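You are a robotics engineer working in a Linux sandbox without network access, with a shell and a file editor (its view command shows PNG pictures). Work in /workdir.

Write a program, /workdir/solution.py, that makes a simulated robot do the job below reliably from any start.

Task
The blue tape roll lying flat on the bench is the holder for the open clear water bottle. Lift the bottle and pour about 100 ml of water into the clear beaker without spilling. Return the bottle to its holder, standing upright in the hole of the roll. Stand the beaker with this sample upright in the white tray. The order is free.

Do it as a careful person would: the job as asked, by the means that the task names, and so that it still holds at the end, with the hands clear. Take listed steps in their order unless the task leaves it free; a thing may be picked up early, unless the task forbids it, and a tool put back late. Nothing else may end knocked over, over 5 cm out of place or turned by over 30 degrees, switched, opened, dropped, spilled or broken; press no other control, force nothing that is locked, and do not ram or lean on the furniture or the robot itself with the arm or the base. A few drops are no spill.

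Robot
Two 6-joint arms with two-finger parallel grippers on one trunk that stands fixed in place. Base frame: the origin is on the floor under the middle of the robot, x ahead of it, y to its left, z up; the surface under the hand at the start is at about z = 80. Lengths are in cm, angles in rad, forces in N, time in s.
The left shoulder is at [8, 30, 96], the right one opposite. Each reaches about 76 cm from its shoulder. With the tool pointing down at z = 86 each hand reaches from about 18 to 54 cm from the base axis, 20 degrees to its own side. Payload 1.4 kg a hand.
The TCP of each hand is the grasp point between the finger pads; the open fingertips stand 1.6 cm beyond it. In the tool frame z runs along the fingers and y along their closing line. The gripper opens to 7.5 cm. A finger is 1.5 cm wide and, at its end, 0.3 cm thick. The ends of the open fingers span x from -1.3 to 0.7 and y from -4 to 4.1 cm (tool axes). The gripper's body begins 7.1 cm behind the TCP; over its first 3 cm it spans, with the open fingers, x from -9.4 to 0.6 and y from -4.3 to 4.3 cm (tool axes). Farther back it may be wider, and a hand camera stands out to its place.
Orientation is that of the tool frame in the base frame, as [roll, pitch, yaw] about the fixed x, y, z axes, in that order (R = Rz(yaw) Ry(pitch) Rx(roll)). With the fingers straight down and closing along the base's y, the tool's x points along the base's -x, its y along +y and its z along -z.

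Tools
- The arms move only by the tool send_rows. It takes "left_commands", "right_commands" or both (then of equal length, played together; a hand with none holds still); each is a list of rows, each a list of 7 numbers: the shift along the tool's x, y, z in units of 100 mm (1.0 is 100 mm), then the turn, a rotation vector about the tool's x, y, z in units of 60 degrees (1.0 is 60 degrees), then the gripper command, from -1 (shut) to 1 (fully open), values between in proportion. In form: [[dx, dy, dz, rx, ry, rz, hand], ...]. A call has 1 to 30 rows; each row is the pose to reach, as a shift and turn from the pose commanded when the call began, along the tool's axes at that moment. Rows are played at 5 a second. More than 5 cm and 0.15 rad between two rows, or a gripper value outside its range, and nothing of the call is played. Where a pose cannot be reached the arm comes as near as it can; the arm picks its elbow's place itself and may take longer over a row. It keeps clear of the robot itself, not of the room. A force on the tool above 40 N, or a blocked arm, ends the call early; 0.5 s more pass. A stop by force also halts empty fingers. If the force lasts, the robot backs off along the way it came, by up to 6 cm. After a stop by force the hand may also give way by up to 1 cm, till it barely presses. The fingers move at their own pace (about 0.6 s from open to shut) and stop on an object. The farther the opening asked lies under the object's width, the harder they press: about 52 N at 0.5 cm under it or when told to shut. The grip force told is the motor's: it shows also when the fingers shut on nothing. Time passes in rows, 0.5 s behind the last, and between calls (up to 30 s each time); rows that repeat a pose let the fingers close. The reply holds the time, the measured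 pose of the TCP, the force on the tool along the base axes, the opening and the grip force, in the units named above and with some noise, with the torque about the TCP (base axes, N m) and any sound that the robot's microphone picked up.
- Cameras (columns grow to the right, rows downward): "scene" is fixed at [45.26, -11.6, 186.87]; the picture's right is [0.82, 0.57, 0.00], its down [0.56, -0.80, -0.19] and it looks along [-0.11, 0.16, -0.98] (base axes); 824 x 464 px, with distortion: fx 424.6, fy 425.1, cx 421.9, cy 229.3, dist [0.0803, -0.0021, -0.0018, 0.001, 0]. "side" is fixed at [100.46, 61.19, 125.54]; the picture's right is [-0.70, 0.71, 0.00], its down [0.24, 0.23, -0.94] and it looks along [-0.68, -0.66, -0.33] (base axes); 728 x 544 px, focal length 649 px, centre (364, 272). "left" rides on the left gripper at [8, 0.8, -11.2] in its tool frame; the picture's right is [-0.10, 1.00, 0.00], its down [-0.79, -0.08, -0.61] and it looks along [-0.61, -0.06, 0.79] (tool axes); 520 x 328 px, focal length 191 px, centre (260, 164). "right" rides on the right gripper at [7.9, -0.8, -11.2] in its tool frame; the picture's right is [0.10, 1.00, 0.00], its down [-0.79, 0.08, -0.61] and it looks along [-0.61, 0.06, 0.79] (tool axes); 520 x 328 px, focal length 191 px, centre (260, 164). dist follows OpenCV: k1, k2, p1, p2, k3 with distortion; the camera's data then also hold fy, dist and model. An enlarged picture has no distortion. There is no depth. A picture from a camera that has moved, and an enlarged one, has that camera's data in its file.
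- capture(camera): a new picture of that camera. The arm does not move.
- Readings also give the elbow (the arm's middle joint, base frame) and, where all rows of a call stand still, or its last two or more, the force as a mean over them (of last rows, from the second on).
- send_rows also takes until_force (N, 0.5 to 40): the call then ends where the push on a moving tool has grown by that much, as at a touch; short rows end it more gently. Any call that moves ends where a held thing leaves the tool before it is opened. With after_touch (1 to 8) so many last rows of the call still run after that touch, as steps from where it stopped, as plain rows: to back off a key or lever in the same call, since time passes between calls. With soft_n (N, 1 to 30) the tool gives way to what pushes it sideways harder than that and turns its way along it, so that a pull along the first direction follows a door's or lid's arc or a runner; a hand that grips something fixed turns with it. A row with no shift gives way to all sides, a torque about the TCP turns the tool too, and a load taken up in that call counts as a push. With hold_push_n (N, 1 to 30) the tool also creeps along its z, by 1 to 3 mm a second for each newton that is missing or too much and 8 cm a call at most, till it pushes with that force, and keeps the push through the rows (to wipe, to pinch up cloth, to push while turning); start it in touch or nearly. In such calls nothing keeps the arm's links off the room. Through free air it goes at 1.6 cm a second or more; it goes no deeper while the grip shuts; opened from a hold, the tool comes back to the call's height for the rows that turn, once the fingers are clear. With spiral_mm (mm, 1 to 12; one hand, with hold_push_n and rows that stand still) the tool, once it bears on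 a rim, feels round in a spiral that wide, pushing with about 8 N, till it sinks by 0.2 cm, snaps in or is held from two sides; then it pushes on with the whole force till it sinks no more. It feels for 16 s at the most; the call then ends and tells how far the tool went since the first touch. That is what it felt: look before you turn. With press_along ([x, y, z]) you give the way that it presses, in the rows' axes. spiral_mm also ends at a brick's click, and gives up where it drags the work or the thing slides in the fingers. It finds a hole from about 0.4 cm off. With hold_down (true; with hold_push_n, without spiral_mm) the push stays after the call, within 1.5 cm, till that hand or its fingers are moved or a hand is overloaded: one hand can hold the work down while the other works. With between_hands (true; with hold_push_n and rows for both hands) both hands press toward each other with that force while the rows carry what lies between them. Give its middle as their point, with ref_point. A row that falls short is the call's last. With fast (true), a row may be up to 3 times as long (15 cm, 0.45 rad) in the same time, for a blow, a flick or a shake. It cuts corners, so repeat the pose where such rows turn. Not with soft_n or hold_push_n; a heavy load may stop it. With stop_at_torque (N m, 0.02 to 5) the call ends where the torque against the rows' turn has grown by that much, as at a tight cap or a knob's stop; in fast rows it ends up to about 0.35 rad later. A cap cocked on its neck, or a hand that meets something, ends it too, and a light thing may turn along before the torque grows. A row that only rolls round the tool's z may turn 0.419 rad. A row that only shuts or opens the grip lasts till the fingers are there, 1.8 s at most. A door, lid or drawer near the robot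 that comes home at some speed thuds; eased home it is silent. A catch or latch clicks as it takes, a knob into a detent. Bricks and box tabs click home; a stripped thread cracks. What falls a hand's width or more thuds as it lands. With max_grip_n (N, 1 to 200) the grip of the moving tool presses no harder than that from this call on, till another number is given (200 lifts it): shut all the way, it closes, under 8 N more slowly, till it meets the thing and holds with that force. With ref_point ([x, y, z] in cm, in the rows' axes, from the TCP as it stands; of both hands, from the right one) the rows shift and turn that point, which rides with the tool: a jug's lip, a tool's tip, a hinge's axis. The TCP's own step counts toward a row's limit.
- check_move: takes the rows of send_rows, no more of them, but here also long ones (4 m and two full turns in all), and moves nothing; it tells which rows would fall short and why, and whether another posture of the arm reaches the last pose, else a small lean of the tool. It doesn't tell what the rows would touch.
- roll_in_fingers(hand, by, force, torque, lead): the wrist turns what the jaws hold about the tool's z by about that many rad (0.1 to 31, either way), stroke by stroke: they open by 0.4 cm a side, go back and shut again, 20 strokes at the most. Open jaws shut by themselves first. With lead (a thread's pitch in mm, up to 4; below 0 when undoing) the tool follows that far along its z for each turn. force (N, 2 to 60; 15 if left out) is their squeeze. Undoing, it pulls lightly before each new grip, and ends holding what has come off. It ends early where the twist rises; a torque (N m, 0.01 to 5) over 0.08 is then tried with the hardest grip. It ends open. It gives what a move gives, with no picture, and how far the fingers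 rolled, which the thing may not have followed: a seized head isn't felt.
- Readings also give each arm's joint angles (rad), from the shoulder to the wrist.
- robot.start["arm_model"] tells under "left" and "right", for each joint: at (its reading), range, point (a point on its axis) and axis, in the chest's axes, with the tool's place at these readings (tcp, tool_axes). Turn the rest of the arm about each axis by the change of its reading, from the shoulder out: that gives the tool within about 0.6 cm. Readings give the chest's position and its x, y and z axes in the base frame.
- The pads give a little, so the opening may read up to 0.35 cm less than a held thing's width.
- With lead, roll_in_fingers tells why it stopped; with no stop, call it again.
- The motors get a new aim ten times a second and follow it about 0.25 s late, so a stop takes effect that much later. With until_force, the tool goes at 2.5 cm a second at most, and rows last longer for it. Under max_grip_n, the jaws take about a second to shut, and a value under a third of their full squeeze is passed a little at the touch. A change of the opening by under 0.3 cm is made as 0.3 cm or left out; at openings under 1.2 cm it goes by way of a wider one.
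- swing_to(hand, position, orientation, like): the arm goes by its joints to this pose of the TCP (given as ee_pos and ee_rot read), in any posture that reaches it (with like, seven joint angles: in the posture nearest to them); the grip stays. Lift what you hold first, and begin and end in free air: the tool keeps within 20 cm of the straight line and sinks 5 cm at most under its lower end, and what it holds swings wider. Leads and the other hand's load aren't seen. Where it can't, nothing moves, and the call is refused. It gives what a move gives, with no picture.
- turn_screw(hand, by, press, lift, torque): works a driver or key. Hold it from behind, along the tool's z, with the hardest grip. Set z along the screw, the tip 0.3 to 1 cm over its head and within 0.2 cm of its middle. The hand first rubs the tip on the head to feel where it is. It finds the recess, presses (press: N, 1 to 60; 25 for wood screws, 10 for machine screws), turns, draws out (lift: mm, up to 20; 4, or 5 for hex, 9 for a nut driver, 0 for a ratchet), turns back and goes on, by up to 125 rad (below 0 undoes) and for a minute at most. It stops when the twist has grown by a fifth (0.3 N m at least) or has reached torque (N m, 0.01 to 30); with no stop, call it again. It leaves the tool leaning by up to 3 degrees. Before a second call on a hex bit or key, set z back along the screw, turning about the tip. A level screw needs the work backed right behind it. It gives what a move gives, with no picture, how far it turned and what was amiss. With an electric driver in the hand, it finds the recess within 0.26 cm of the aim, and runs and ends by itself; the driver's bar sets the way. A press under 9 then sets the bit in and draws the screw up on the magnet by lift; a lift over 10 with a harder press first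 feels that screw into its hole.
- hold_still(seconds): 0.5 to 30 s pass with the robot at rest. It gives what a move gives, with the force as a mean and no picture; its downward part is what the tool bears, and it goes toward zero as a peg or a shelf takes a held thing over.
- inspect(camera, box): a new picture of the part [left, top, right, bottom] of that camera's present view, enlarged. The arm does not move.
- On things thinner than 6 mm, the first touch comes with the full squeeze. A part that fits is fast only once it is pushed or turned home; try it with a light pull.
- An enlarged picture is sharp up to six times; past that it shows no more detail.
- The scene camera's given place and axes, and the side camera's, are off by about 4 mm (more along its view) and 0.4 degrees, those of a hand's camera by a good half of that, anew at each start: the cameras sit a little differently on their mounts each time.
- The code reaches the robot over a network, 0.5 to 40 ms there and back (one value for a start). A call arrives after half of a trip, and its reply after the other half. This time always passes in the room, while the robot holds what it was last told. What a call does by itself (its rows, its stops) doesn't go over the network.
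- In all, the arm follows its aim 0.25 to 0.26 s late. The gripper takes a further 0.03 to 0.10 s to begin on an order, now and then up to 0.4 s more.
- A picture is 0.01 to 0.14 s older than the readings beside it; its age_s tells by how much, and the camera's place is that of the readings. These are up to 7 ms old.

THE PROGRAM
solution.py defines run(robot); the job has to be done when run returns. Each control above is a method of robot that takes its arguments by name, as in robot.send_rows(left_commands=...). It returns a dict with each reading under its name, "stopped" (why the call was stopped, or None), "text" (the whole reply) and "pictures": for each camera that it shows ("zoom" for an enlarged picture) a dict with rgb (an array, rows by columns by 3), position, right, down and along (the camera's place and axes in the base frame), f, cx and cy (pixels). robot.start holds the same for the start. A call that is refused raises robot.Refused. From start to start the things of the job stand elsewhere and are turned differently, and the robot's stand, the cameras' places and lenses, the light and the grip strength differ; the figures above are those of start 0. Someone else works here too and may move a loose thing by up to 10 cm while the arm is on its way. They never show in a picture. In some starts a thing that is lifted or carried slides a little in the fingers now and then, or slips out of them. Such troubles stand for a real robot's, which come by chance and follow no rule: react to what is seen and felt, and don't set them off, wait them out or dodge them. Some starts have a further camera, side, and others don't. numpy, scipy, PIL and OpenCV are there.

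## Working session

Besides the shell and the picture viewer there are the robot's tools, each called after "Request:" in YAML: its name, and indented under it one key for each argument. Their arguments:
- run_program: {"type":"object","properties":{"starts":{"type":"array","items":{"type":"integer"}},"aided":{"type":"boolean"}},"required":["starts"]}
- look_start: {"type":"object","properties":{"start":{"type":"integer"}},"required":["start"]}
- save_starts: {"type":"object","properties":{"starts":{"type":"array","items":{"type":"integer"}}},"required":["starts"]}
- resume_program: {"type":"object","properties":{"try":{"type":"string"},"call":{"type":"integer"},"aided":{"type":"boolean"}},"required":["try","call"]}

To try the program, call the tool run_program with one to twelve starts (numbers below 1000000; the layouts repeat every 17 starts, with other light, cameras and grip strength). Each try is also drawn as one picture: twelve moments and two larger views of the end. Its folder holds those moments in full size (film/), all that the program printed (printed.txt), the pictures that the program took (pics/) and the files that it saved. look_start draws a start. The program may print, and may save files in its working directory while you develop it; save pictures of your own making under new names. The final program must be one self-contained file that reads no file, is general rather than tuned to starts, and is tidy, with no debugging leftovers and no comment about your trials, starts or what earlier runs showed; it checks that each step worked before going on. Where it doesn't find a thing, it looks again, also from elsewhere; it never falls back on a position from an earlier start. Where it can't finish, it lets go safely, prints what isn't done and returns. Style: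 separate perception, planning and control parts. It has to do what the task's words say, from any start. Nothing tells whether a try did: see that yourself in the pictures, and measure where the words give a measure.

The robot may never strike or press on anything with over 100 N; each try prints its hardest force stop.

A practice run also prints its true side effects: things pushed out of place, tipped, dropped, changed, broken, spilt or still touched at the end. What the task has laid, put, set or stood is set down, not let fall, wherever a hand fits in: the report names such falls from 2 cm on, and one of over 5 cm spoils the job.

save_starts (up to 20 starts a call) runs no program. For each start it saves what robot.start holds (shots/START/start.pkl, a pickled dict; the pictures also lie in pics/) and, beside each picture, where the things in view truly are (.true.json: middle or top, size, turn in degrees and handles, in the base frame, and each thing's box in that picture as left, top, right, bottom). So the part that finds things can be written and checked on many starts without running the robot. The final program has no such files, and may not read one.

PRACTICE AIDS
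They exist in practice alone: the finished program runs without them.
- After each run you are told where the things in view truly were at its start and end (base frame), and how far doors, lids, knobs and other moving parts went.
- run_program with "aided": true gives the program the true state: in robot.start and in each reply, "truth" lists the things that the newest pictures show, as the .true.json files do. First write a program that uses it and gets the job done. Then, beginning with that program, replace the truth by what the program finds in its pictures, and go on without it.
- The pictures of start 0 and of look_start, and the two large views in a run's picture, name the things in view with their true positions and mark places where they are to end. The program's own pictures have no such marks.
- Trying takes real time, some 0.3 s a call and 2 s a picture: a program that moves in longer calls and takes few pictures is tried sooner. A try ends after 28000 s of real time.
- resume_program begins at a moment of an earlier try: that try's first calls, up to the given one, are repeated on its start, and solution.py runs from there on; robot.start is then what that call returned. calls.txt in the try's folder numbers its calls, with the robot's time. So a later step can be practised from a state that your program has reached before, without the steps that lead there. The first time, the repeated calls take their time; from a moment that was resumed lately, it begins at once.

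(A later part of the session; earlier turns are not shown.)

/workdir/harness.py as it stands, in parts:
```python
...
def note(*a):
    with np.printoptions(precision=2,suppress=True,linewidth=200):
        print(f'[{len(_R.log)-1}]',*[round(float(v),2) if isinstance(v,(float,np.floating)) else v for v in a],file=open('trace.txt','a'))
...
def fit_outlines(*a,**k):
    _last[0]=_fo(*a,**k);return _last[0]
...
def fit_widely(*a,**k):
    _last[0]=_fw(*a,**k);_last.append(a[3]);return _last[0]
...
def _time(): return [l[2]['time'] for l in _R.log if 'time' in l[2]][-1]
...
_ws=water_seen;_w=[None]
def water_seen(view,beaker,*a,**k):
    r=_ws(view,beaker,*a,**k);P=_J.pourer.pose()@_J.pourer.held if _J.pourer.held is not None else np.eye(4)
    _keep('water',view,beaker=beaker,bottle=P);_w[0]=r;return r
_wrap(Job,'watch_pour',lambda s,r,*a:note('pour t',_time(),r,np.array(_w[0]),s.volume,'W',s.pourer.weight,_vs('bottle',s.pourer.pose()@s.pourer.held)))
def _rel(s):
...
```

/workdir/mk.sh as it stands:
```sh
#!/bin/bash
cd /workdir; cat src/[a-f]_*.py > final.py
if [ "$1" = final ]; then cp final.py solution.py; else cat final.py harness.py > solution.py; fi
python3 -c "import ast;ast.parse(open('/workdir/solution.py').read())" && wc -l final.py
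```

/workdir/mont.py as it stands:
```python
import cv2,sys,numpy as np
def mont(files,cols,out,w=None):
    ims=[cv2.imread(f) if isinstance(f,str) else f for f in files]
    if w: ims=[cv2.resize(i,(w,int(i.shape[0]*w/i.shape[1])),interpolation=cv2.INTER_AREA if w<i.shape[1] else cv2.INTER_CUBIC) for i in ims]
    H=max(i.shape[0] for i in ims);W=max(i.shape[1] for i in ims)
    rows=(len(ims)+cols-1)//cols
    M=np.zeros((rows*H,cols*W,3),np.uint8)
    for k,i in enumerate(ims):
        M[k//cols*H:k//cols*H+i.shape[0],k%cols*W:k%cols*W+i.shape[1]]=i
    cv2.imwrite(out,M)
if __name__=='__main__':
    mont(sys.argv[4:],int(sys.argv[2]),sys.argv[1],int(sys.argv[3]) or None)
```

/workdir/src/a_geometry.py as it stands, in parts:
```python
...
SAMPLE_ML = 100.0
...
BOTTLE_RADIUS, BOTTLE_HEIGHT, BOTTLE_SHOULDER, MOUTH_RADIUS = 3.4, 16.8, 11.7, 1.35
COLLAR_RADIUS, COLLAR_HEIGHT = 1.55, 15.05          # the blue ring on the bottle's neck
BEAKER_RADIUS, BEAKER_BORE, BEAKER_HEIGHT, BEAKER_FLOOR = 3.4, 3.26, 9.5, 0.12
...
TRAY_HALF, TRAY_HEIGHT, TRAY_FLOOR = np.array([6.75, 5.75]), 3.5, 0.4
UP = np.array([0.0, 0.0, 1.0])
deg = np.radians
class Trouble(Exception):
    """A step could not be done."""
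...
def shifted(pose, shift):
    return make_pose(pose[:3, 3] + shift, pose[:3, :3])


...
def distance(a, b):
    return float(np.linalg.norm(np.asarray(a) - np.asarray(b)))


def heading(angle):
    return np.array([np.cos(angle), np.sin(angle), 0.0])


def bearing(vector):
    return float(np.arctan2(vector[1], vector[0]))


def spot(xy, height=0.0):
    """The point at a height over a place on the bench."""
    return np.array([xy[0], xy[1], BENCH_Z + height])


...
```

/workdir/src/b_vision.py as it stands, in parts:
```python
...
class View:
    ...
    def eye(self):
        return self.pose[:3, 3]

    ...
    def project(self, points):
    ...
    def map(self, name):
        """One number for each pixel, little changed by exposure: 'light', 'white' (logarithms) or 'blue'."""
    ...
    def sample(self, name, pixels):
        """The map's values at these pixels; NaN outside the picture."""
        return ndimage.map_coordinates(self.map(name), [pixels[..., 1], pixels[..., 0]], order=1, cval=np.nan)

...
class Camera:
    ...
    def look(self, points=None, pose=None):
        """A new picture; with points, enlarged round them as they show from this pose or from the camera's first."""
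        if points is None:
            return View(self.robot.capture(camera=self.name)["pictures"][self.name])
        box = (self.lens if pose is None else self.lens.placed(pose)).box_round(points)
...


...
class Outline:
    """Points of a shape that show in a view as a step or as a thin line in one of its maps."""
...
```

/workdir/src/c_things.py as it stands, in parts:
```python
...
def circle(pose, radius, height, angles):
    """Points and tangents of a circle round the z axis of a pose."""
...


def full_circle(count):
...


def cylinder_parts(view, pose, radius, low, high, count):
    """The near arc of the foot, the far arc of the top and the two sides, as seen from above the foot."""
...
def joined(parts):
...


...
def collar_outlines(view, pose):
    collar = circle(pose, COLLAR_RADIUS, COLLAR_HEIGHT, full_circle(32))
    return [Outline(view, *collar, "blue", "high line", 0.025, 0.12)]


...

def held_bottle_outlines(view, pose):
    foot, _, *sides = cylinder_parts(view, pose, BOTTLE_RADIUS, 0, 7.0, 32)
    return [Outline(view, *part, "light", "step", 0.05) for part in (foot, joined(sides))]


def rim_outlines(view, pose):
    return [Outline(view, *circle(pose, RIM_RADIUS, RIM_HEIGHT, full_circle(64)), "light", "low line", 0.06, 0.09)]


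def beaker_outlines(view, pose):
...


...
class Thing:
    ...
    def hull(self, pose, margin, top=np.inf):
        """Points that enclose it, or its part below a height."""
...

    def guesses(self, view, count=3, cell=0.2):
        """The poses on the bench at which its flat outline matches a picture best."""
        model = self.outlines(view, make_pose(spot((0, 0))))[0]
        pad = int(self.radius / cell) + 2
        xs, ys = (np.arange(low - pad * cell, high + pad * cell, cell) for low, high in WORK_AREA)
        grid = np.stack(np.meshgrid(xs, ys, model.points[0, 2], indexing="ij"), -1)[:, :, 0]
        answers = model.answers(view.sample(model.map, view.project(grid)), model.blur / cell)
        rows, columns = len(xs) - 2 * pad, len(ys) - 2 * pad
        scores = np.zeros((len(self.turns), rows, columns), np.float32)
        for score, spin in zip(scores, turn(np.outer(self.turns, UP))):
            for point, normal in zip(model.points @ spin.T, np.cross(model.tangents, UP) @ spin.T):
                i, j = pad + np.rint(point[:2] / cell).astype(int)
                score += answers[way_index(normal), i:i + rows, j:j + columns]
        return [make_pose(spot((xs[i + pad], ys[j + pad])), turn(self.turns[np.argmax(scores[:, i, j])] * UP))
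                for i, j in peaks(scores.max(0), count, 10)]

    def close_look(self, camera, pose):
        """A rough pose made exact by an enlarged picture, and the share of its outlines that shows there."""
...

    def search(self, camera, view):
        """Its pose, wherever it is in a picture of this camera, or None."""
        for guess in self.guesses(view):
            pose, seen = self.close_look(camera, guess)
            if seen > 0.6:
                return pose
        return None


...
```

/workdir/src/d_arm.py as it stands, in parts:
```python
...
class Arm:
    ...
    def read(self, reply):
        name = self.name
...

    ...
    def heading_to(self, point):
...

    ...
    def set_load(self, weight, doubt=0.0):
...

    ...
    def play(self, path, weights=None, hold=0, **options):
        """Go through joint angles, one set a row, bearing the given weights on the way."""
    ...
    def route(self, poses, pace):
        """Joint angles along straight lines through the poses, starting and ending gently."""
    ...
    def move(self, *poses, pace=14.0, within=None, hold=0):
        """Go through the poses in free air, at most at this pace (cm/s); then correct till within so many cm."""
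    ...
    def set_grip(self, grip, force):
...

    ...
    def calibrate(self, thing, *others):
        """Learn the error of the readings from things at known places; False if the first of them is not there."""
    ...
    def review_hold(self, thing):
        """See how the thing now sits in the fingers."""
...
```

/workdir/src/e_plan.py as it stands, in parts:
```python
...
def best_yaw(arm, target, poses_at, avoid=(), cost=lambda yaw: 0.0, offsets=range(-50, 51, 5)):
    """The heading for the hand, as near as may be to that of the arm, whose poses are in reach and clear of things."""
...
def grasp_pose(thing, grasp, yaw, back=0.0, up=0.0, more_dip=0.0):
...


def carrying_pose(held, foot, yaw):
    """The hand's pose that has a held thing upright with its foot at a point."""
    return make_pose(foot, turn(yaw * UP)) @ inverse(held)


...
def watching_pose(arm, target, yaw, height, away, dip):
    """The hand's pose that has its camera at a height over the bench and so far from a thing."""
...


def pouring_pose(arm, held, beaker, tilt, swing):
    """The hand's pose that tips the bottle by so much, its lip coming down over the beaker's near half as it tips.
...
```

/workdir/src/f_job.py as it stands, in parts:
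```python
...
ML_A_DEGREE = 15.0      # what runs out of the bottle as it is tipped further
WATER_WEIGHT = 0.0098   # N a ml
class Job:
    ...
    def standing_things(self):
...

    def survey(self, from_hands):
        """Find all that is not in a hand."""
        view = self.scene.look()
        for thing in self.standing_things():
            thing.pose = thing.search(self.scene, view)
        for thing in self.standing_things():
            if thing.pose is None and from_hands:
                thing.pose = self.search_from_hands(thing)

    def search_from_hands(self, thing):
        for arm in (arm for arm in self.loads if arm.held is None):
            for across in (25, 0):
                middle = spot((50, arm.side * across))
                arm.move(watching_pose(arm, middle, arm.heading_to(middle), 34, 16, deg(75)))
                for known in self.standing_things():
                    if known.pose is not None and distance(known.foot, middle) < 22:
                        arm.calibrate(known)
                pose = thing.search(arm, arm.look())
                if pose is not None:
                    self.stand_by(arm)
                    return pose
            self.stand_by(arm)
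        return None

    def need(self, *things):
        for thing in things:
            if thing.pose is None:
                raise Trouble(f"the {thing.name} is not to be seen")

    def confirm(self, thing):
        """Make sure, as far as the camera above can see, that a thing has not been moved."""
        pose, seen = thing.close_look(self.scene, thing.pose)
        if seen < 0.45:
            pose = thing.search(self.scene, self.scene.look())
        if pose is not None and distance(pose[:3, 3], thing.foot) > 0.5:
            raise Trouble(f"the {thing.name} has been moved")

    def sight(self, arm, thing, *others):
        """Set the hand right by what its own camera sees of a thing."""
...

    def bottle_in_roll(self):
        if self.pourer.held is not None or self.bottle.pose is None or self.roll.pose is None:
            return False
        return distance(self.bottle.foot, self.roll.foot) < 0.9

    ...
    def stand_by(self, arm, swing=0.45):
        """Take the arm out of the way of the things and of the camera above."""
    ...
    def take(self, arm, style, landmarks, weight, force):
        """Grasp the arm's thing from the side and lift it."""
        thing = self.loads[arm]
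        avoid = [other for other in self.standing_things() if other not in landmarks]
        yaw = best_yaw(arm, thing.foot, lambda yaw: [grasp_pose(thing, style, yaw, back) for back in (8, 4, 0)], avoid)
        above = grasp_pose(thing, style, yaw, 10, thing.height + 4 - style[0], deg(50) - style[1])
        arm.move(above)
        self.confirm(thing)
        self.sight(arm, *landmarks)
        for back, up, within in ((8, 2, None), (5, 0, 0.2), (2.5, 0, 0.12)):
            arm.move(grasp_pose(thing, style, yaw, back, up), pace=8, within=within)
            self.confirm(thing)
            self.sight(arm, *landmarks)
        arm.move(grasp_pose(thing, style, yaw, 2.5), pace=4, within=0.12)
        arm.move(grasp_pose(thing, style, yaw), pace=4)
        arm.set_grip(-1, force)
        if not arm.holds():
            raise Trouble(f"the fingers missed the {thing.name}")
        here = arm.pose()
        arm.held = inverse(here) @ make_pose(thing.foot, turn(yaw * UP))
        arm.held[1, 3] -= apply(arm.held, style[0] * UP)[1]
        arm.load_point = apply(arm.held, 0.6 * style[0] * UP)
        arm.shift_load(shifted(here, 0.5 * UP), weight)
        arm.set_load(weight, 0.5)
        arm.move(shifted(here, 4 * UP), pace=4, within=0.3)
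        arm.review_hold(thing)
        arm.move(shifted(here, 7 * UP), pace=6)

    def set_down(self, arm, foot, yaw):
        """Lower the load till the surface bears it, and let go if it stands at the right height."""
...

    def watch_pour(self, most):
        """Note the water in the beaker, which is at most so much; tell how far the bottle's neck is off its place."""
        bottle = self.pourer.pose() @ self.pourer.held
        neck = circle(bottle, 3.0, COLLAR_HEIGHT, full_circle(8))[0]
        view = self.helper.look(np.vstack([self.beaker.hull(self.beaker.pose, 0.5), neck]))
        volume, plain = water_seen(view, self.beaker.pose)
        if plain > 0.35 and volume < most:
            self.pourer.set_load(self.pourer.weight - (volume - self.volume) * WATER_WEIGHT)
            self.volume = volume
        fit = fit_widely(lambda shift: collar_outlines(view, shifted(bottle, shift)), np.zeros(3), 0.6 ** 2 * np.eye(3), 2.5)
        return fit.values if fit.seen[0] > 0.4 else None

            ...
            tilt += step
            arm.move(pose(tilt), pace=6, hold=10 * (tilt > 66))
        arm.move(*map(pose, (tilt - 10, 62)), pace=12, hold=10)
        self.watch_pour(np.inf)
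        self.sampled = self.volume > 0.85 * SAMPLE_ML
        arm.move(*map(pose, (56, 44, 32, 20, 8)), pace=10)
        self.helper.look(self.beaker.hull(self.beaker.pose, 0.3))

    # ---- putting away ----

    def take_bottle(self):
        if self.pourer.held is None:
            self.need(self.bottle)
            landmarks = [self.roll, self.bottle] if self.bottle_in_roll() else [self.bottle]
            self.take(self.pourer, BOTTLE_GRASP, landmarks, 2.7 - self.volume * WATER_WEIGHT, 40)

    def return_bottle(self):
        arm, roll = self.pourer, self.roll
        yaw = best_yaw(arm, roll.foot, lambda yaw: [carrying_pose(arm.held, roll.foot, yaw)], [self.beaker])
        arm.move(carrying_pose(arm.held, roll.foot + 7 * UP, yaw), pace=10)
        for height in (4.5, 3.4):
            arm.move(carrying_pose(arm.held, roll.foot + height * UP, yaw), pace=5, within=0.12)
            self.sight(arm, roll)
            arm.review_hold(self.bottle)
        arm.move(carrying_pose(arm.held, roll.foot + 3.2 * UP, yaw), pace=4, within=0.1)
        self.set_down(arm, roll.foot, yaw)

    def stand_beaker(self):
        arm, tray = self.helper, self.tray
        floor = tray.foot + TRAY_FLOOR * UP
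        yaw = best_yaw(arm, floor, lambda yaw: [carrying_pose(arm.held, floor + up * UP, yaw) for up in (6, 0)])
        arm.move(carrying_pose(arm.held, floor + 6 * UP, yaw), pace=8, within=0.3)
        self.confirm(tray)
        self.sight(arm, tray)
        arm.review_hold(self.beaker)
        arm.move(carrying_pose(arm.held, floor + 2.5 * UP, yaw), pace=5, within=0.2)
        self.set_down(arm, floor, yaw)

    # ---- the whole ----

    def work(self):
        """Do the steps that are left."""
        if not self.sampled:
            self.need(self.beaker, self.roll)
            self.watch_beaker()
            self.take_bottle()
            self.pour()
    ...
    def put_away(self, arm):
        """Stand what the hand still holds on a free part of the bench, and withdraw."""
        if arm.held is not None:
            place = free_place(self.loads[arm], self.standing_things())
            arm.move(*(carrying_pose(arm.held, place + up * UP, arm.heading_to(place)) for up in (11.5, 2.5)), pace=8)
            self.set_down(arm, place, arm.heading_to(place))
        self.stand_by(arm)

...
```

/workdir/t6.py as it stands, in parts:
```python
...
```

```bash
cd /workdir && cat > sub.py <<'EOF'
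def sub(path, old, new):
    path='/workdir/'+path
    s=open(path).read(); assert s.count(old)==1,(path,old[:60],s.count(old)); open(path,'w').write(s.replace(old,new))
def between(path, a, b, new):
    path='/workdir/'+path
    s=open(path).read(); assert s.count(a)==1,(a,s.count(a)); i=s.index(a); j=s.index(b,i+1) if b else len(s); open(path,'w').write(s[:i]+new+s[j:])
EOF
python3 - <<'EOF'
from sub import *
sub('src/a_geometry.py','''COLLAR_RADIUS, COLLAR''','''HEEL_RADIUS, HEEL_HEIGHT = 3.2, 0.28                # the outline of the bottle's rounded foot
COLLAR_RADIUS, COLLAR''')
between('src/c_things.py','def held_bottle_outlines','def rim_outlines','''def held_bottle_outlines(view, pose):
    heel = [part[2:-2] for part in cylinder_parts(view, pose, HEEL_RADIUS, HEEL_HEIGHT, 7.0, 32)[0]]
    sides = joined(cylinder_parts(view, pose, BOTTLE_RADIUS, 0.5, 7.0, 2)[2:])
    return [Outline(view, *part, "light", "step", 0.05) for part in (heel, sides)]


''')
between('src/c_things.py','    def search(','def water_seen','''    def search(self, camera, view, others):
        """Its pose, wherever it is in a picture of this camera but not on top of the others, or None."""
        for guess in self.guesses(view):
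            if all(other.pose is None or distance(guess[:3, 3], other.foot) > other.radius for other in others):
                pose, seen = self.close_look(camera, guess)
                if seen > 0.6:
                    return pose
        return None


def beaker_seen(view, beaker):
    """The share of the beaker's outlines that shows where it is thought to be."""
    fit = fit_outlines(lambda shift: beaker_outlines(view, shifted(beaker, shift)), np.zeros(3), 0.1 ** 2 * np.eye(3), 0.3)
    return np.mean(fit.seen)


def collar_offset(view, bottle):
    """How far the bottle's neck is from where it is thought to be, or None."""
    fit = fit_widely(lambda shift: collar_outlines(view, shifted(bottle, shift)), np.zeros(3), 0.6 ** 2 * np.eye(3), 2.5)
    return fit.values if fit.seen[0] > 0.4 else None


''')
sub('src/c_things.py','def guesses(self, view, count=3,','def guesses(self, view, count=4,')
between('src/c_things.py','def water_seen',None,'''def water_seen(view, beaker, least, most):
    """The volume in the beaker, from the edge of the water's darker surface on both walls, and how plain that is."""
    heights, answers = np.arange(-0.5, 7.0, 0.025), []
    for wall, way in ((0.0, -1), (np.pi, 1)):
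        angles = bearing(view.eye - beaker[:3, 3]) + wall + np.linspace(-1.15, 1.15, 60)
        points = circle(beaker, BEAKER_BORE, 0, angles)[0] + heights[:, None, None] * UP
        light = view.sample("light", view.project(points))
        rise = np.nan_to_num(10 * way * ndimage.gaussian_filter1d(light, 4, axis=0, order=1))
        answers.append(np.clip(rise / 0.08, -0.3, 1).mean(1))
    score = ndimage.gaussian_filter1d(sum(ndimage.maximum_filter1d(a, 5) for a in answers) / 2, 2)
    volumes = (heights - BEAKER_FLOOR) * np.pi * BEAKER_BORE ** 2
    best = np.argmax(score * (volumes >= least) * (volumes <= most))
    return max(0.0, volumes[best]), float(score[best])
''')

sub('src/e_plan.py','''def carrying_pose(''','''def side_yaw(arm, pose_at, avoid):
    """The heading with which the hand can come level up to pose_at(yaw), and leave it again."""
    return best_yaw(arm, pose_at(0.0)[:3, 3], lambda yaw: [shifted(pose_at(yaw), -back * heading(yaw)) for back in (8, 4, 0)],
                    avoid)


def carrying_pose(''')

between('src/f_job.py','    def survey(','    def need(','''    def search(self, thing, camera, view):
        return thing.search(camera, view, [self.roll] if thing is self.beaker else [])

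    def survey(self, from_hands):
        """Find all that is not in a hand."""
        view = self.scene.look()
        for thing in self.standing_things():
            thing.pose = self.search(thing, self.scene, view)
        for thing in self.standing_things():
            if thing.pose is None and from_hands:
                thing.pose = self.search_from_hands(thing)

    def search_from_hands(self, thing):
        for arm in (arm for arm in self.loads if arm.held is None):
            for across in (25, 0):
                middle = spot((50, arm.side * across))
                arm.move(watching_pose(arm, middle, arm.heading_to(middle), 34, 16, deg(75)))
                for known in self.standing_things():
                    if known.pose is not None and distance(known.foot, middle) < 22:
                        arm.calibrate(known)
                pose = self.search(thing, arm, arm.look())
                if pose is not None:
                    self.stand_by(arm)
                    return pose
            self.stand_by(arm)
        return None

''')
sub('src/f_job.py','pose = thing.search(self.scene, self.scene.look())','pose = self.search(thing, self.scene, self.scene.look())')
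sub('src/f_job.py','''    def bottle_in_roll(self):''','''    def line_up(self, arm, pose, *landmarks):
        """Go to a pose near a thing, and correct by sight till the hand is truly there."""
        for _ in range(4):
            arm.move(pose, pace=5, within=0.12)
            self.sight(arm, *landmarks)
            if distance(arm.pose()[:2, 3], pose[:2, 3]) < 0.17:
                break

    def bottle_in_roll(self):''')
between('src/f_job.py','        yaw = best_yaw(arm, thing.foot, lambda yaw: [grasp_pose','        arm.set_grip(-1, force)','''        yaw = side_yaw(arm, lambda yaw: grasp_pose(thing, style, yaw), avoid)
        above = grasp_pose(thing, style, yaw, 10, thing.height + 4 - style[0], deg(50) - style[1])
        for pose in (above, grasp_pose(thing, style, yaw, 8, 2), grasp_pose(thing, style, yaw, 5.5)):
            arm.move(pose, pace=10, within=0.3)
            self.confirm(thing)
            self.sight(arm, *landmarks)
        self.line_up(arm, grasp_pose(thing, style, yaw, 3.5), *landmarks)
        self.confirm(thing)
        arm.play(arm.route([grasp_pose(thing, style, yaw)], pace=4))
''')
between('src/f_job.py','    def watch_pour(','    # ---- putting away','''    def watch_pour(self, least, most):
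        """Note the water in the beaker, which is between these volumes, and where the bottle's neck truly is."""
        bottle = self.pourer.pose() @ self.pourer.held
        neck = circle(bottle, 3.0, COLLAR_HEIGHT, full_circle(8))[0]
        view = self.helper.look(np.vstack([self.beaker.hull(self.beaker.pose, 0.5), neck]))
        seen = beaker_seen(view, self.beaker.pose)
        self.beaker_shows = self.beaker_shows or seen
        if seen < 0.65 * self.beaker_shows:
            raise Trouble("the beaker is no longer under the bottle")
        offset = collar_offset(view, bottle)
        self.neck_offset = self.neck_offset if offset is None else offset
        volume, plain = water_seen(view, self.beaker.pose, least, most)
        if plain > 0.35:
            self.pourer.set_load(self.pourer.weight - (volume - self.volume) * WATER_WEIGHT)
            self.volume = volume
        return plain > 0.35

    def pour(self):
        arm, foot = self.pourer, self.beaker.foot
        radial = arm.heading_to(foot)
        swing = best_yaw(arm, foot, lambda yaw: [pouring_pose(arm, arm.held, foot, deg(t), yaw - radial) for t in (50, 94)],
                         offsets=range(-30, 31, 5)) - radial
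        self.neck_offset, self.beaker_shows = np.zeros(3), None

        def pose(tilt):
            return shifted(pouring_pose(arm, arm.held, foot, deg(tilt), swing), -self.neck_offset)

        arm.move(*map(pose, (8, 20, 32, 44, 56)), pace=10, within=0.3)
        self.confirm(self.beaker)
        self.watch_pour(-20, 170)
        tilt = 56
        for _ in range(5):
            while self.volume < SAMPLE_ML - 5 and tilt < 96:
                step = 6 if tilt < 66 else np.clip(0.7 * (SAMPLE_ML - self.volume) / ML_A_DEGREE, 0.3, 2.2)
                tilt += step
                arm.move(pose(tilt), pace=6, hold=10 * (tilt > 66))
                if not self.watch_pour(self.volume - 12, self.volume + 25 + 1.5 * step * ML_A_DEGREE):
                    break
            arm.move(*map(pose, (max(tilt - 10, 56), 56)), pace=12, hold=10)
            self.watch_pour(-20, 170)
            if self.volume > SAMPLE_ML - 10 or tilt >= 96:
                break
            arm.move(*map(pose, (max(tilt - 10, 56), tilt - 3)), pace=6)
        self.sampled = self.volume > 0.85 * SAMPLE_ML
        arm.move(*map(pose, (44, 32, 20, 8)), pace=10)
        self.helper.look(self.beaker.hull(self.beaker.pose, 0.3))

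''')
between('src/f_job.py','    def return_bottle(','    # ---- the whole','''    def return_bottle(self):
        arm, roll = self.pourer, self.roll
        yaw = side_yaw(arm, lambda yaw: carrying_pose(arm.held, roll.foot, yaw), [self.beaker])
        arm.move(carrying_pose(arm.held, roll.foot + 7 * UP, yaw), pace=10, within=0.3)
        self.sight(arm, roll)
        arm.review_hold(self.bottle)
        arm.move(carrying_pose(arm.held, roll.foot + 4.2 * UP, yaw), pace=5, within=0.2)
        self.sight(arm, roll)
        arm.review_hold(self.bottle)
        self.line_up(arm, carrying_pose(arm.held, roll.foot + 3.3 * UP, yaw), roll)
        self.set_down(arm, roll.foot, yaw)

    def stand_beaker(self):
        arm, tray = self.helper, self.tray
        floor = tray.foot + TRAY_FLOOR * UP
        yaw = side_yaw(arm, lambda yaw: carrying_pose(arm.held, floor, yaw), [self.bottle])
        arm.move(carrying_pose(arm.held, floor + 6 * UP, yaw), pace=8, within=0.3)
        self.confirm(tray)
        self.sight(arm, tray)
        arm.review_hold(self.beaker)
        arm.move(carrying_pose(arm.held, floor + 2.5 * UP, yaw), pace=5, within=0.2)
        self.set_down(arm, floor, yaw)

''')
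between('src/f_job.py','            arm.move(*(carrying_pose(arm.held, place','        self.stand_by(arm)\n\n    def tried','''            yaw = side_yaw(arm, lambda yaw: carrying_pose(arm.held, place, yaw), self.standing_things())
            arm.move(*(carrying_pose(arm.held, place + up * UP, yaw) for up in (11.5, 2.5)), pace=8)
            self.set_down(arm, place, yaw)
''')
sub('harness.py',"note('pour t',_time(),r,","note('pour t',_time(),s.neck_offset,")
EOF
./mk.sh
```

```text
1140 final.py
```

Request:
run_program:
  starts: [1,2]
  aided: true

```text
start 1: the program ran to its end; ended at 42 s after 38 calls; force stops 0; side effects: none; picture: runs/013_start1/film.png
truly, at the start (base frame, cm): rinse water bottle middle [58.0, -19.0, 88.4], turned 90.0 degrees; lab beaker middle [44.9, 0.1, 84.7], turned 67.0 degrees; masking tape middle [58.5, -19.0, 81.2], turned 90.0 degrees; weighing tray top [52.4, 28.9, 80.4], turned 69.0 degrees; weighing tray middle [52.4, 28.9, 81.7], turned 69.0 degrees; lid middle [55.0, -32.0, 80.8], turned 90.0 degrees; reset button middle [70.5, 20.5, 86.0], slid to -0.0 (shut 0.0, open 0.4); mode dial middle [73.0, 28.0, 86.4], turned to 0.0 degrees (shut 0.0, open 120.0); rework tray middle [72.0, -30.0, 81.1], turned 90.0 degrees; tester power switch middle [73.0, 34.8, 86.4], turned to 60.0 degrees (shut 0.0, open 60.0); empty-socket board middle [72.0, -24.0, 81.0], turned 90.0 degrees; empty-socket board middle [72.0, -36.0, 81.0], turned 88.0 degrees; start button middle [70.5, 14.7, 86.0], slid to -0.0 (shut 0.0, open 0.4); print button middle [75.8, 45.7, 89.0], slid to -0.0 (shut 0.0, open 0.4); emergency stop button middle [77.0, 15.5, 87.8], slid to 0.0 (shut 0.0, open 0.8); plug-in relay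 middle [73.5, -9.5, 81.0], turned 90.0 degrees
truly, at the end (base frame, cm): rinse water bottle middle [58.0, -19.0, 88.4], turned 90.0 degrees; lab beaker middle [50.0, -8.0, 84.7], turned 63.0 degrees; masking tape middle [58.5, -19.0, 81.2], turned 90.0 degrees; weighing tray top [52.4, 28.9, 80.4], turned 69.0 degrees; weighing tray middle [52.4, 28.9, 81.7], turned 69.0 degrees; lid middle [55.0, -32.0, 80.8], turned 90.0 degrees
truly, parts that move: reset button slides from 0 (shut) to 4 (open) mm: -0 at the start, -0 to -0 on the way, -0 at the end; mode dial turns from 0 (shut) to 120 (open) degrees: 0 at the start, 0 to 0 on the way, 0 at the end; tester power switch turns from 0 (shut) to 60 (open) degrees: 60 at the start, 60 to 60 on the way, 60 at the end; start button slides from 0 (shut) to 4 (open) mm: -0 at the start, -0 to -0 on the way, -0 at the end; print button slides from 0 (shut) to 4 (open) mm: -0 at the start, -0 to -0 on the way, -0 at the end; emergency stop button slides from 0 (shut) to 8 (open) mm: 0 at the start, 0 to 0 on the way, 0 at the end; printer switch turns from 0 (shut) to 60 (open) degrees: 60 at the start, 60 to 60 on the way, 60 at the end
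Trouble: the beaker has been moved
Trouble: the left hand cannot reach a place on its way
Trouble: the left hand cannot reach a place on its way
Not done: the sample is not poured; the beaker is not in the tray.

start 2: the program ran to its end; ended at 189 s after 140 calls; force stops 0; side effects: none; picture: runs/013_start2/film.png
truly, at the start (base frame, cm): rinse water bottle middle [48.0, -24.0, 88.4], turned 90.0 degrees; lab beaker middle [43.6, -2.8, 84.7], turned 55.0 degrees; masking tape middle [48.5, -24.0, 81.2], turned 90.0 degrees; weighing tray top [43.7, 24.7, 80.4], turned -128.0 degrees; weighing tray middle [43.7, 24.7, 81.7], turned -128.0 degrees; lid middle [45.0, -37.0, 80.8], turned 90.0 degrees; tester power switch middle [63.0, 29.8, 86.4], turned to 60.0 degrees (shut 0.0, open 60.0); mode dial middle [63.0, 23.0, 86.4], turned to 0.0 degrees (shut 0.0, open 120.0); reset button middle [60.5, 15.5, 86.0], slid to -0.0 (shut 0.0, open 0.4); print button middle [65.8, 40.7, 89.0], slid to -0.0 (shut 0.0, open 0.4); start button middle [60.5, 9.7, 86.0], slid to -0.0 (shut 0.0, open 0.4); printer switch middle [66.6, 46.5, 89.5], turned to 60.0 degrees (shut 0.0, open 60.0); empty-socket board middle [62.0, -29.0, 81.0], turned 90.0 degrees; rework tray middle [62.0, -35.0, 81.1], turned 90.0 degrees; emergency stop button middle [67.0, 10.5, 87.8], slid to 0.0 (shut 0.0, open 0.8); empty-socket board middle [62.0, -41.0, 81.0], turned 88.0 degrees
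truly, at the end (base frame, cm): rinse water bottle middle [48.2, -24.0, 88.4], turned 90.0 degrees; lab beaker middle [43.3, 24.6, 85.1], turned 88.0 degrees; masking tape middle [48.2, -24.1, 81.2], turned 90.0 degrees; weighing tray top [43.7, 24.7, 80.4], turned -128.0 degrees; lid middle [45.0, -37.0, 80.8], turned 90.0 degrees; weighing tray middle [43.7, 24.7, 81.7], turned -128.0 degrees
truly, parts that move: tester power switch turns from 0 (shut) to 60 (open) degrees: 60 at the start, 60 to 60 on the way, 60 at the end; mode dial turns from 0 (shut) to 120 (open) degrees: 0 at the start, 0 to 0 on the way, 0 at the end; reset button slides from 0 (shut) to 4 (open) mm: -0 at the start, -0 to -0 on the way, -0 at the end; print button slides from 0 (shut) to 4 (open) mm: -0 at the start, -0 to -0 on the way, -0 at the end; start button slides from 0 (shut) to 4 (open) mm: -0 at the start, -0 to -0 on the way, -0 at the end; printer switch turns from 0 (shut) to 60 (open) degrees: 60 at the start, 60 to 60 on the way, 60 at the end; emergency stop button slides from 0 (shut) to 8 (open) mm: 0 at the start, 0 to 0 on the way, 0 at the end; bench scale tare button slides from 0 (shut) to 2 (open) mm: -0 at the start, -0 to -0 on the way, -0 at the end
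Trouble: the right hand does not see the tape roll where it stood
Done, with 106 ml in the beaker.
```

```bash
cd /workdir && cat runs/013_start1/trace.txt | head -20; echo; cat runs/013_start2/trace.txt | grep -v '^\[[0-9]*\] scene'
```

```text
[4] scene tape roll [ 58.54 -18.88] 0.95 vs[+0.04 +0.12]
[5] scene bottle [ 58.11 -18.85] 1.0 vs[+0.11 +0.15 +0.00] tilt 0.0/0
[6] scene beaker [45.08  0.44] 0.95 vs[+0.18 +0.34 +0.05] tilt 0.0/0
[7] scene tray [52.63 29.03] 1.0 vs[+0.23 +0.13]
[7] WORK ['the sample is not poured', 'the beaker is not in the tray'] t 10.4
[9] scene beaker [45.08  0.43] 0.91 vs[+0.18 +0.33 +0.05] tilt 0.0/0
[10] cal left beaker True [0.91 0.84 0.81] reach 7.76 [-0.06  0.38  0.12  3.49  1.65 -0.7 ] [ 0.43  0.65 -0.19] d [0.78 0.07 0.55]
[12] scene beaker [44.9  0.9] 0.03 vs[-3.10 +5.80 +0.05] tilt 0.0/0
[14] MOVED? lab beaker [48.2, -5.1, 84.7] [49.8, -7.6, 84.7]
[14] scene beaker [48.79 -5.58] 0.95 vs[-1.01 +2.02 +0.05] tilt 0.0/0
[14] TROUBLE the beaker has been moved
[19] scene tape roll [ 58.54 -18.88] 0.95 vs[+0.04 +0.12]
[20] scene bottle [ 58.11 -18.85] 1.0 vs[+0.11 +0.15 +0.00] tilt 0.0/0
[21] scene beaker [50.11 -7.73] 0.95 vs[+0.11 +0.27 +0.05] tilt 0.0/0
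[22] scene tray [52.63 29.03] 1.0 vs[+0.23 +0.13]
[22] WORK ['the sample is not poured', 'the beaker is not in the tray'] t 27.4
[22] TROUBLE the left hand cannot reach a place on its way
[26] scene tape roll [ 58.54 -18.88] 0.95 vs[+0.04 +0.12]
[27] scene bottle [ 58.11 -18.85] 1.0 vs[+0.11 +0.15 +0.00] tilt 0.0/0
[28] scene beaker [50.11 -7.73] 0.95 vs[+0.11 +0.27 +0.05] tilt 0.0/0

[7] WORK ['the sample is not poured', 'the beaker is not in the tray'] t 9.6
[10] cal left beaker True [0.89 1.   0.75] reach 7.76 [ 0.19 -0.26 -0.23 -2.84  0.19 -1.6 ] [ 0.33 -0.96  0.44] d [ 0.12 -0.47 -0.18]
[13] cal left beaker True [0.59 0.82 0.78] reach 2.25 [ 0.24 -0.11 -0.48 -2.79  0.19  0.09] [ 0.09 -1.1   1.14] d [-0.43 -0.33  0.33]
[14] cal left beaker True [0.67 0.84 0.72] reach 0.85 [ 0.25 -0.09 -0.56 -2.63  0.19  0.15] [ 0.08 -1.11  1.18] d [-0.01 -0.02  0.06]
[17] cal right tape roll True [0.62 0.71 0.84 0.73] reach 7.92 [-0.08 -0.3  -0.38 -1.43 -0.46  3.22] [0.31 0.15 0.95] d [0.12 0.5  0.44]
[20] cal right tape roll True [0.62 0.79 0.   0.69] reach 2.05 [-0.08 -0.15  0.02 -2.05 -0.22  3.37] [-0.17  0.13  1.21] d [-0.46  0.05  0.07]
[23] cal right tape roll True [0.62 0.81 0.   0.23] reach 0.99 [-0.05 -0.16  0.05 -2.02 -0.24  3.35] [-0.19  0.21  1.23] d [-0.02  0.09  0.02]
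[26] cal right tape roll True [0.6  0.79 0.   0.17] reach 0.79 [-0.04 -0.18  0.05 -1.97 -0.22  3.39] [-0.2   0.23  1.23] d [-0.02  0.02  0.  ]
[29] grip right -1 6.62 34.9
[32] hold bottle [0.93 0.76] [ 0.08 -0.05  0.2 ] [ 0.04 -0.21 -0.08] W 2.81 open 6.62 vs[+0.47 +0.08 -0.04] tilt 0.3/0
[37] pour t 45.8 [ 0.17 -0.45 -0.51] [0.  0.6] 0.0 W 2.84 vs[+0.62 -0.17 +0.09] tilt 56.0/56
[39] pour t 47.6 [ 0.2  -0.54 -0.57] [0.   0.64] 0.0 W 2.84 vs[+0.55 +0.08 +0.17] tilt 62.1/62
[41] pour t 51.3 [ 0.18 -0.51 -0.6 ] [0.   0.64] 0.0 W 2.84 vs[+0.54 +0.10 +0.20] tilt 67.8/68
[43] pour t 54.4 [ 0.11 -0.41 -0.65] [0.   0.62] 0.0 W 2.84 vs[+0.65 -0.06 +0.24] tilt 70.3/71
[45] pour t 57.5 [ 0.1  -0.42 -0.67] [0.   0.63] 0.0 W 2.84 vs[+0.66 -0.17 +0.29] tilt 72.6/73
[47] pour t 60.7 [ 0.08 -0.41 -0.68] [0.   0.62] 0.0 W 2.84 vs[+0.66 -0.10 +0.27] tilt 74.7/75
[49] pour t 63.9 [ 0.02 -0.41 -0.7 ] [0.   0.61] 0.0 W 2.84 vs[+0.70 -0.08 +0.33] tilt 76.8/77
[51] pour t 67.1 [-0.03 -0.39 -0.73] [0.   0.62] 0.0 W 2.84 vs[+0.77 -0.12 +0.36] tilt 79.1/79
[53] pour t 70.3 [-0.06 -0.36 -0.72] [0.   0.61] 0.0 W 2.84 vs[+0.69 -0.08 +0.28] tilt 81.1/81
[55] pour t 73.5 [-0.1  -0.36 -0.73] [25.21  0.39] 25.21 W 2.6 vs[+0.70 -0.07 +0.36] tilt 83.3/84
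[57] pour t 76.6 [-0.22 -0.25 -0.76] [36.06  0.65] 36.06 W 2.49 vs[+0.71 -0.07 +0.34] tilt 85.7/86
[59] pour t 79.8 [-0.2  -0.33 -0.78] [70.28  0.54] 70.28 W 2.15 vs[+0.73 -0.05 +0.34] tilt 88.0/88
[61] pour t 83.0 [-0.19 -0.41 -0.77] [93.65  0.73] 93.65 W 1.92 vs[+0.70 +0.10 +0.37] tilt 89.3/90
[63] pour t 85.9 [-0.19 -0.39 -0.76] [102.83   0.76] 102.83 W 1.83 vs[+0.66 +0.09 +0.39] tilt 89.5/90
[65] pour t 91.5 [ 0.1  -0.45 -0.51] [106.17   0.91] 106.17 W 1.8 vs[+0.65 -0.13 +0.13] tilt 56.3/57
[69] cal right tape roll False [0.   0.31] reach 1.22 [-0.04 -0.18  0.05 -1.97 -0.22  3.39] [-0.22  0.22  1.23] d [0. 0. 0.]
[69] TROUBLE the right hand does not see the tape roll where it stood
[76] WORK ['the bottle is not in its roll', 'the beaker is not in the tray'] t 112.1
[78] cal right tape roll True [0.44 0.5 ] reach 1.22 [-0.05 -0.15  0.11 -1.81 -0.2   3.26] [-0.26  0.17  1.12] d [-0.05 -0.07 -0.05]
[79] hold bottle [0.64 0.71] [ 0. -0.  0.] [-0.02  0.09  0.04] W 1.8 open 6.59 vs[+0.31 +0.32 -0.18] tilt 0.5/1
[82] cal right tape roll True [0.5  0.54] reach 0.89 [-0.07 -0.14  0.13 -1.91 -0.31  3.61] [-0.21  0.16  1.15] d [ 0.05  0.03 -0.  ]
[83] hold bottle [0.89 0.79] [-0.   -0.01 -0.01] [-0.07  0.35  0.17] W 1.8 open 6.59 vs[+0.43 +0.07 -0.13] tilt 0.5/0
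[85] cal right tape roll True [0.5  0.53] reach 0.78 [-0.12 -0.14  0.11 -1.86 -0.17  3.75] [-0.15 -0.01  1.15] d [ 0.04 -0.12  0.  ]
[87] cal right tape roll True [0.47 0.53] reach 0.71 [-0.12 -0.14  0.11 -1.83 -0.15  3.78] [-0.13 -0.03  1.14] d [ 0.03 -0.01 -0.  ]
[89] cal right tape roll True [0.47 0.52] reach 0.7 [-0.12 -0.14  0.1  -1.81 -0.14  3.81] [-0.12 -0.03  1.14] d [0.01 0.   0.  ]
[91] release right [ 48.75 -23.92  79.79] open 6.59 t 126.3
[92] grip right 1 7.51 0.0
[97] cal left beaker True [0.64 0.75 0.41] reach 1.01 [ 0.23 -0.08 -0.58 -2.79  0.41  0.03] [ 0.28 -1.07  1.27] d [ 0.18 -0.03 -0.06]
[100] cal left beaker True [0.52 0.43 0.53] reach 1.18 [ 0.26 -0.04  0.34 -4.19  0.08 -0.43] [-0.24 -0.84  1.68] d [-0.42  0.35  0.22]
[103] cal left beaker True [0.61 0.45 0.41] reach 0.89 [ 0.19  0.08  0.45 -3.99 -0.18 -0.05] [-0.41 -0.56  1.49] d [-0.17  0.27 -0.07]
[107] cal left beaker True [0.55 0.59 0.78] reach 0.82 [ 0.3   0.21  0.45 -4.33 -0.06  0.95] [-0.54 -0.98  1.47] d [-0.22 -0.5  -0.08]
[114] cal left beaker True [0.59 0.54 0.66] reach 0.71 [ 0.31  0.21  0.46 -4.36 -0.39  1.09] [-0.61 -1.1   1.46] d [-0.06 -0.09 -0.02]
[117] grip left -1 7.24 24.2
[120] hold beaker [0.   0.55 0.97] [-0.3  -0.03  0.53] [-0.24  1.77  0.25] W 2.18 open 7.24 vs[+0.92 -0.25 -0.22] tilt 2.1/1
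[126] cal left tray True [0.68] reach 1.63 [ 0.46  0.37  0.33 -4.72  0.95  1.84] [ 0.1  -0.19  1.59] d [ 0.11  0.03 -0.02]
[127] hold beaker [0.   0.57 0.91] [-0.14 -0.02  0.34] [ 0.06  3.06 -0.06] W 2.01 open 7.24 vs[+1.28 -0.14 -0.32] tilt 2.4/2
[131] release left [44.39 24.56 80.32] open 7.21 t 175.8
[132] grip left 1 7.51 0.1
```

View /workdir/runs/013_start2/film.png

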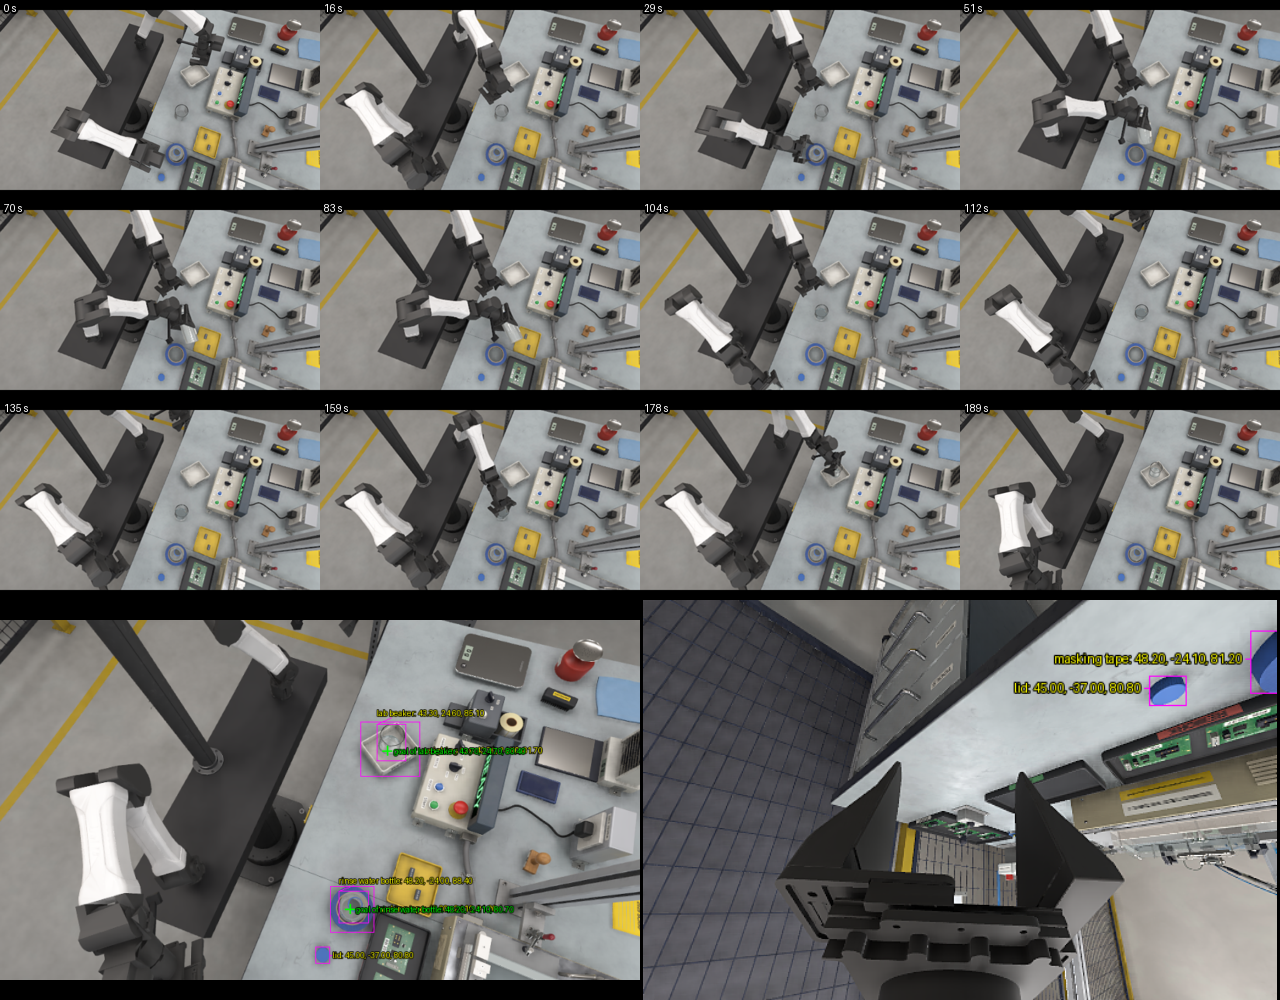

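```bash
cd /workdir && python3 t6.py 3 600 013_start2:69,78,85,97,100,103,114,120,126,127
```

```text
(no output)
```

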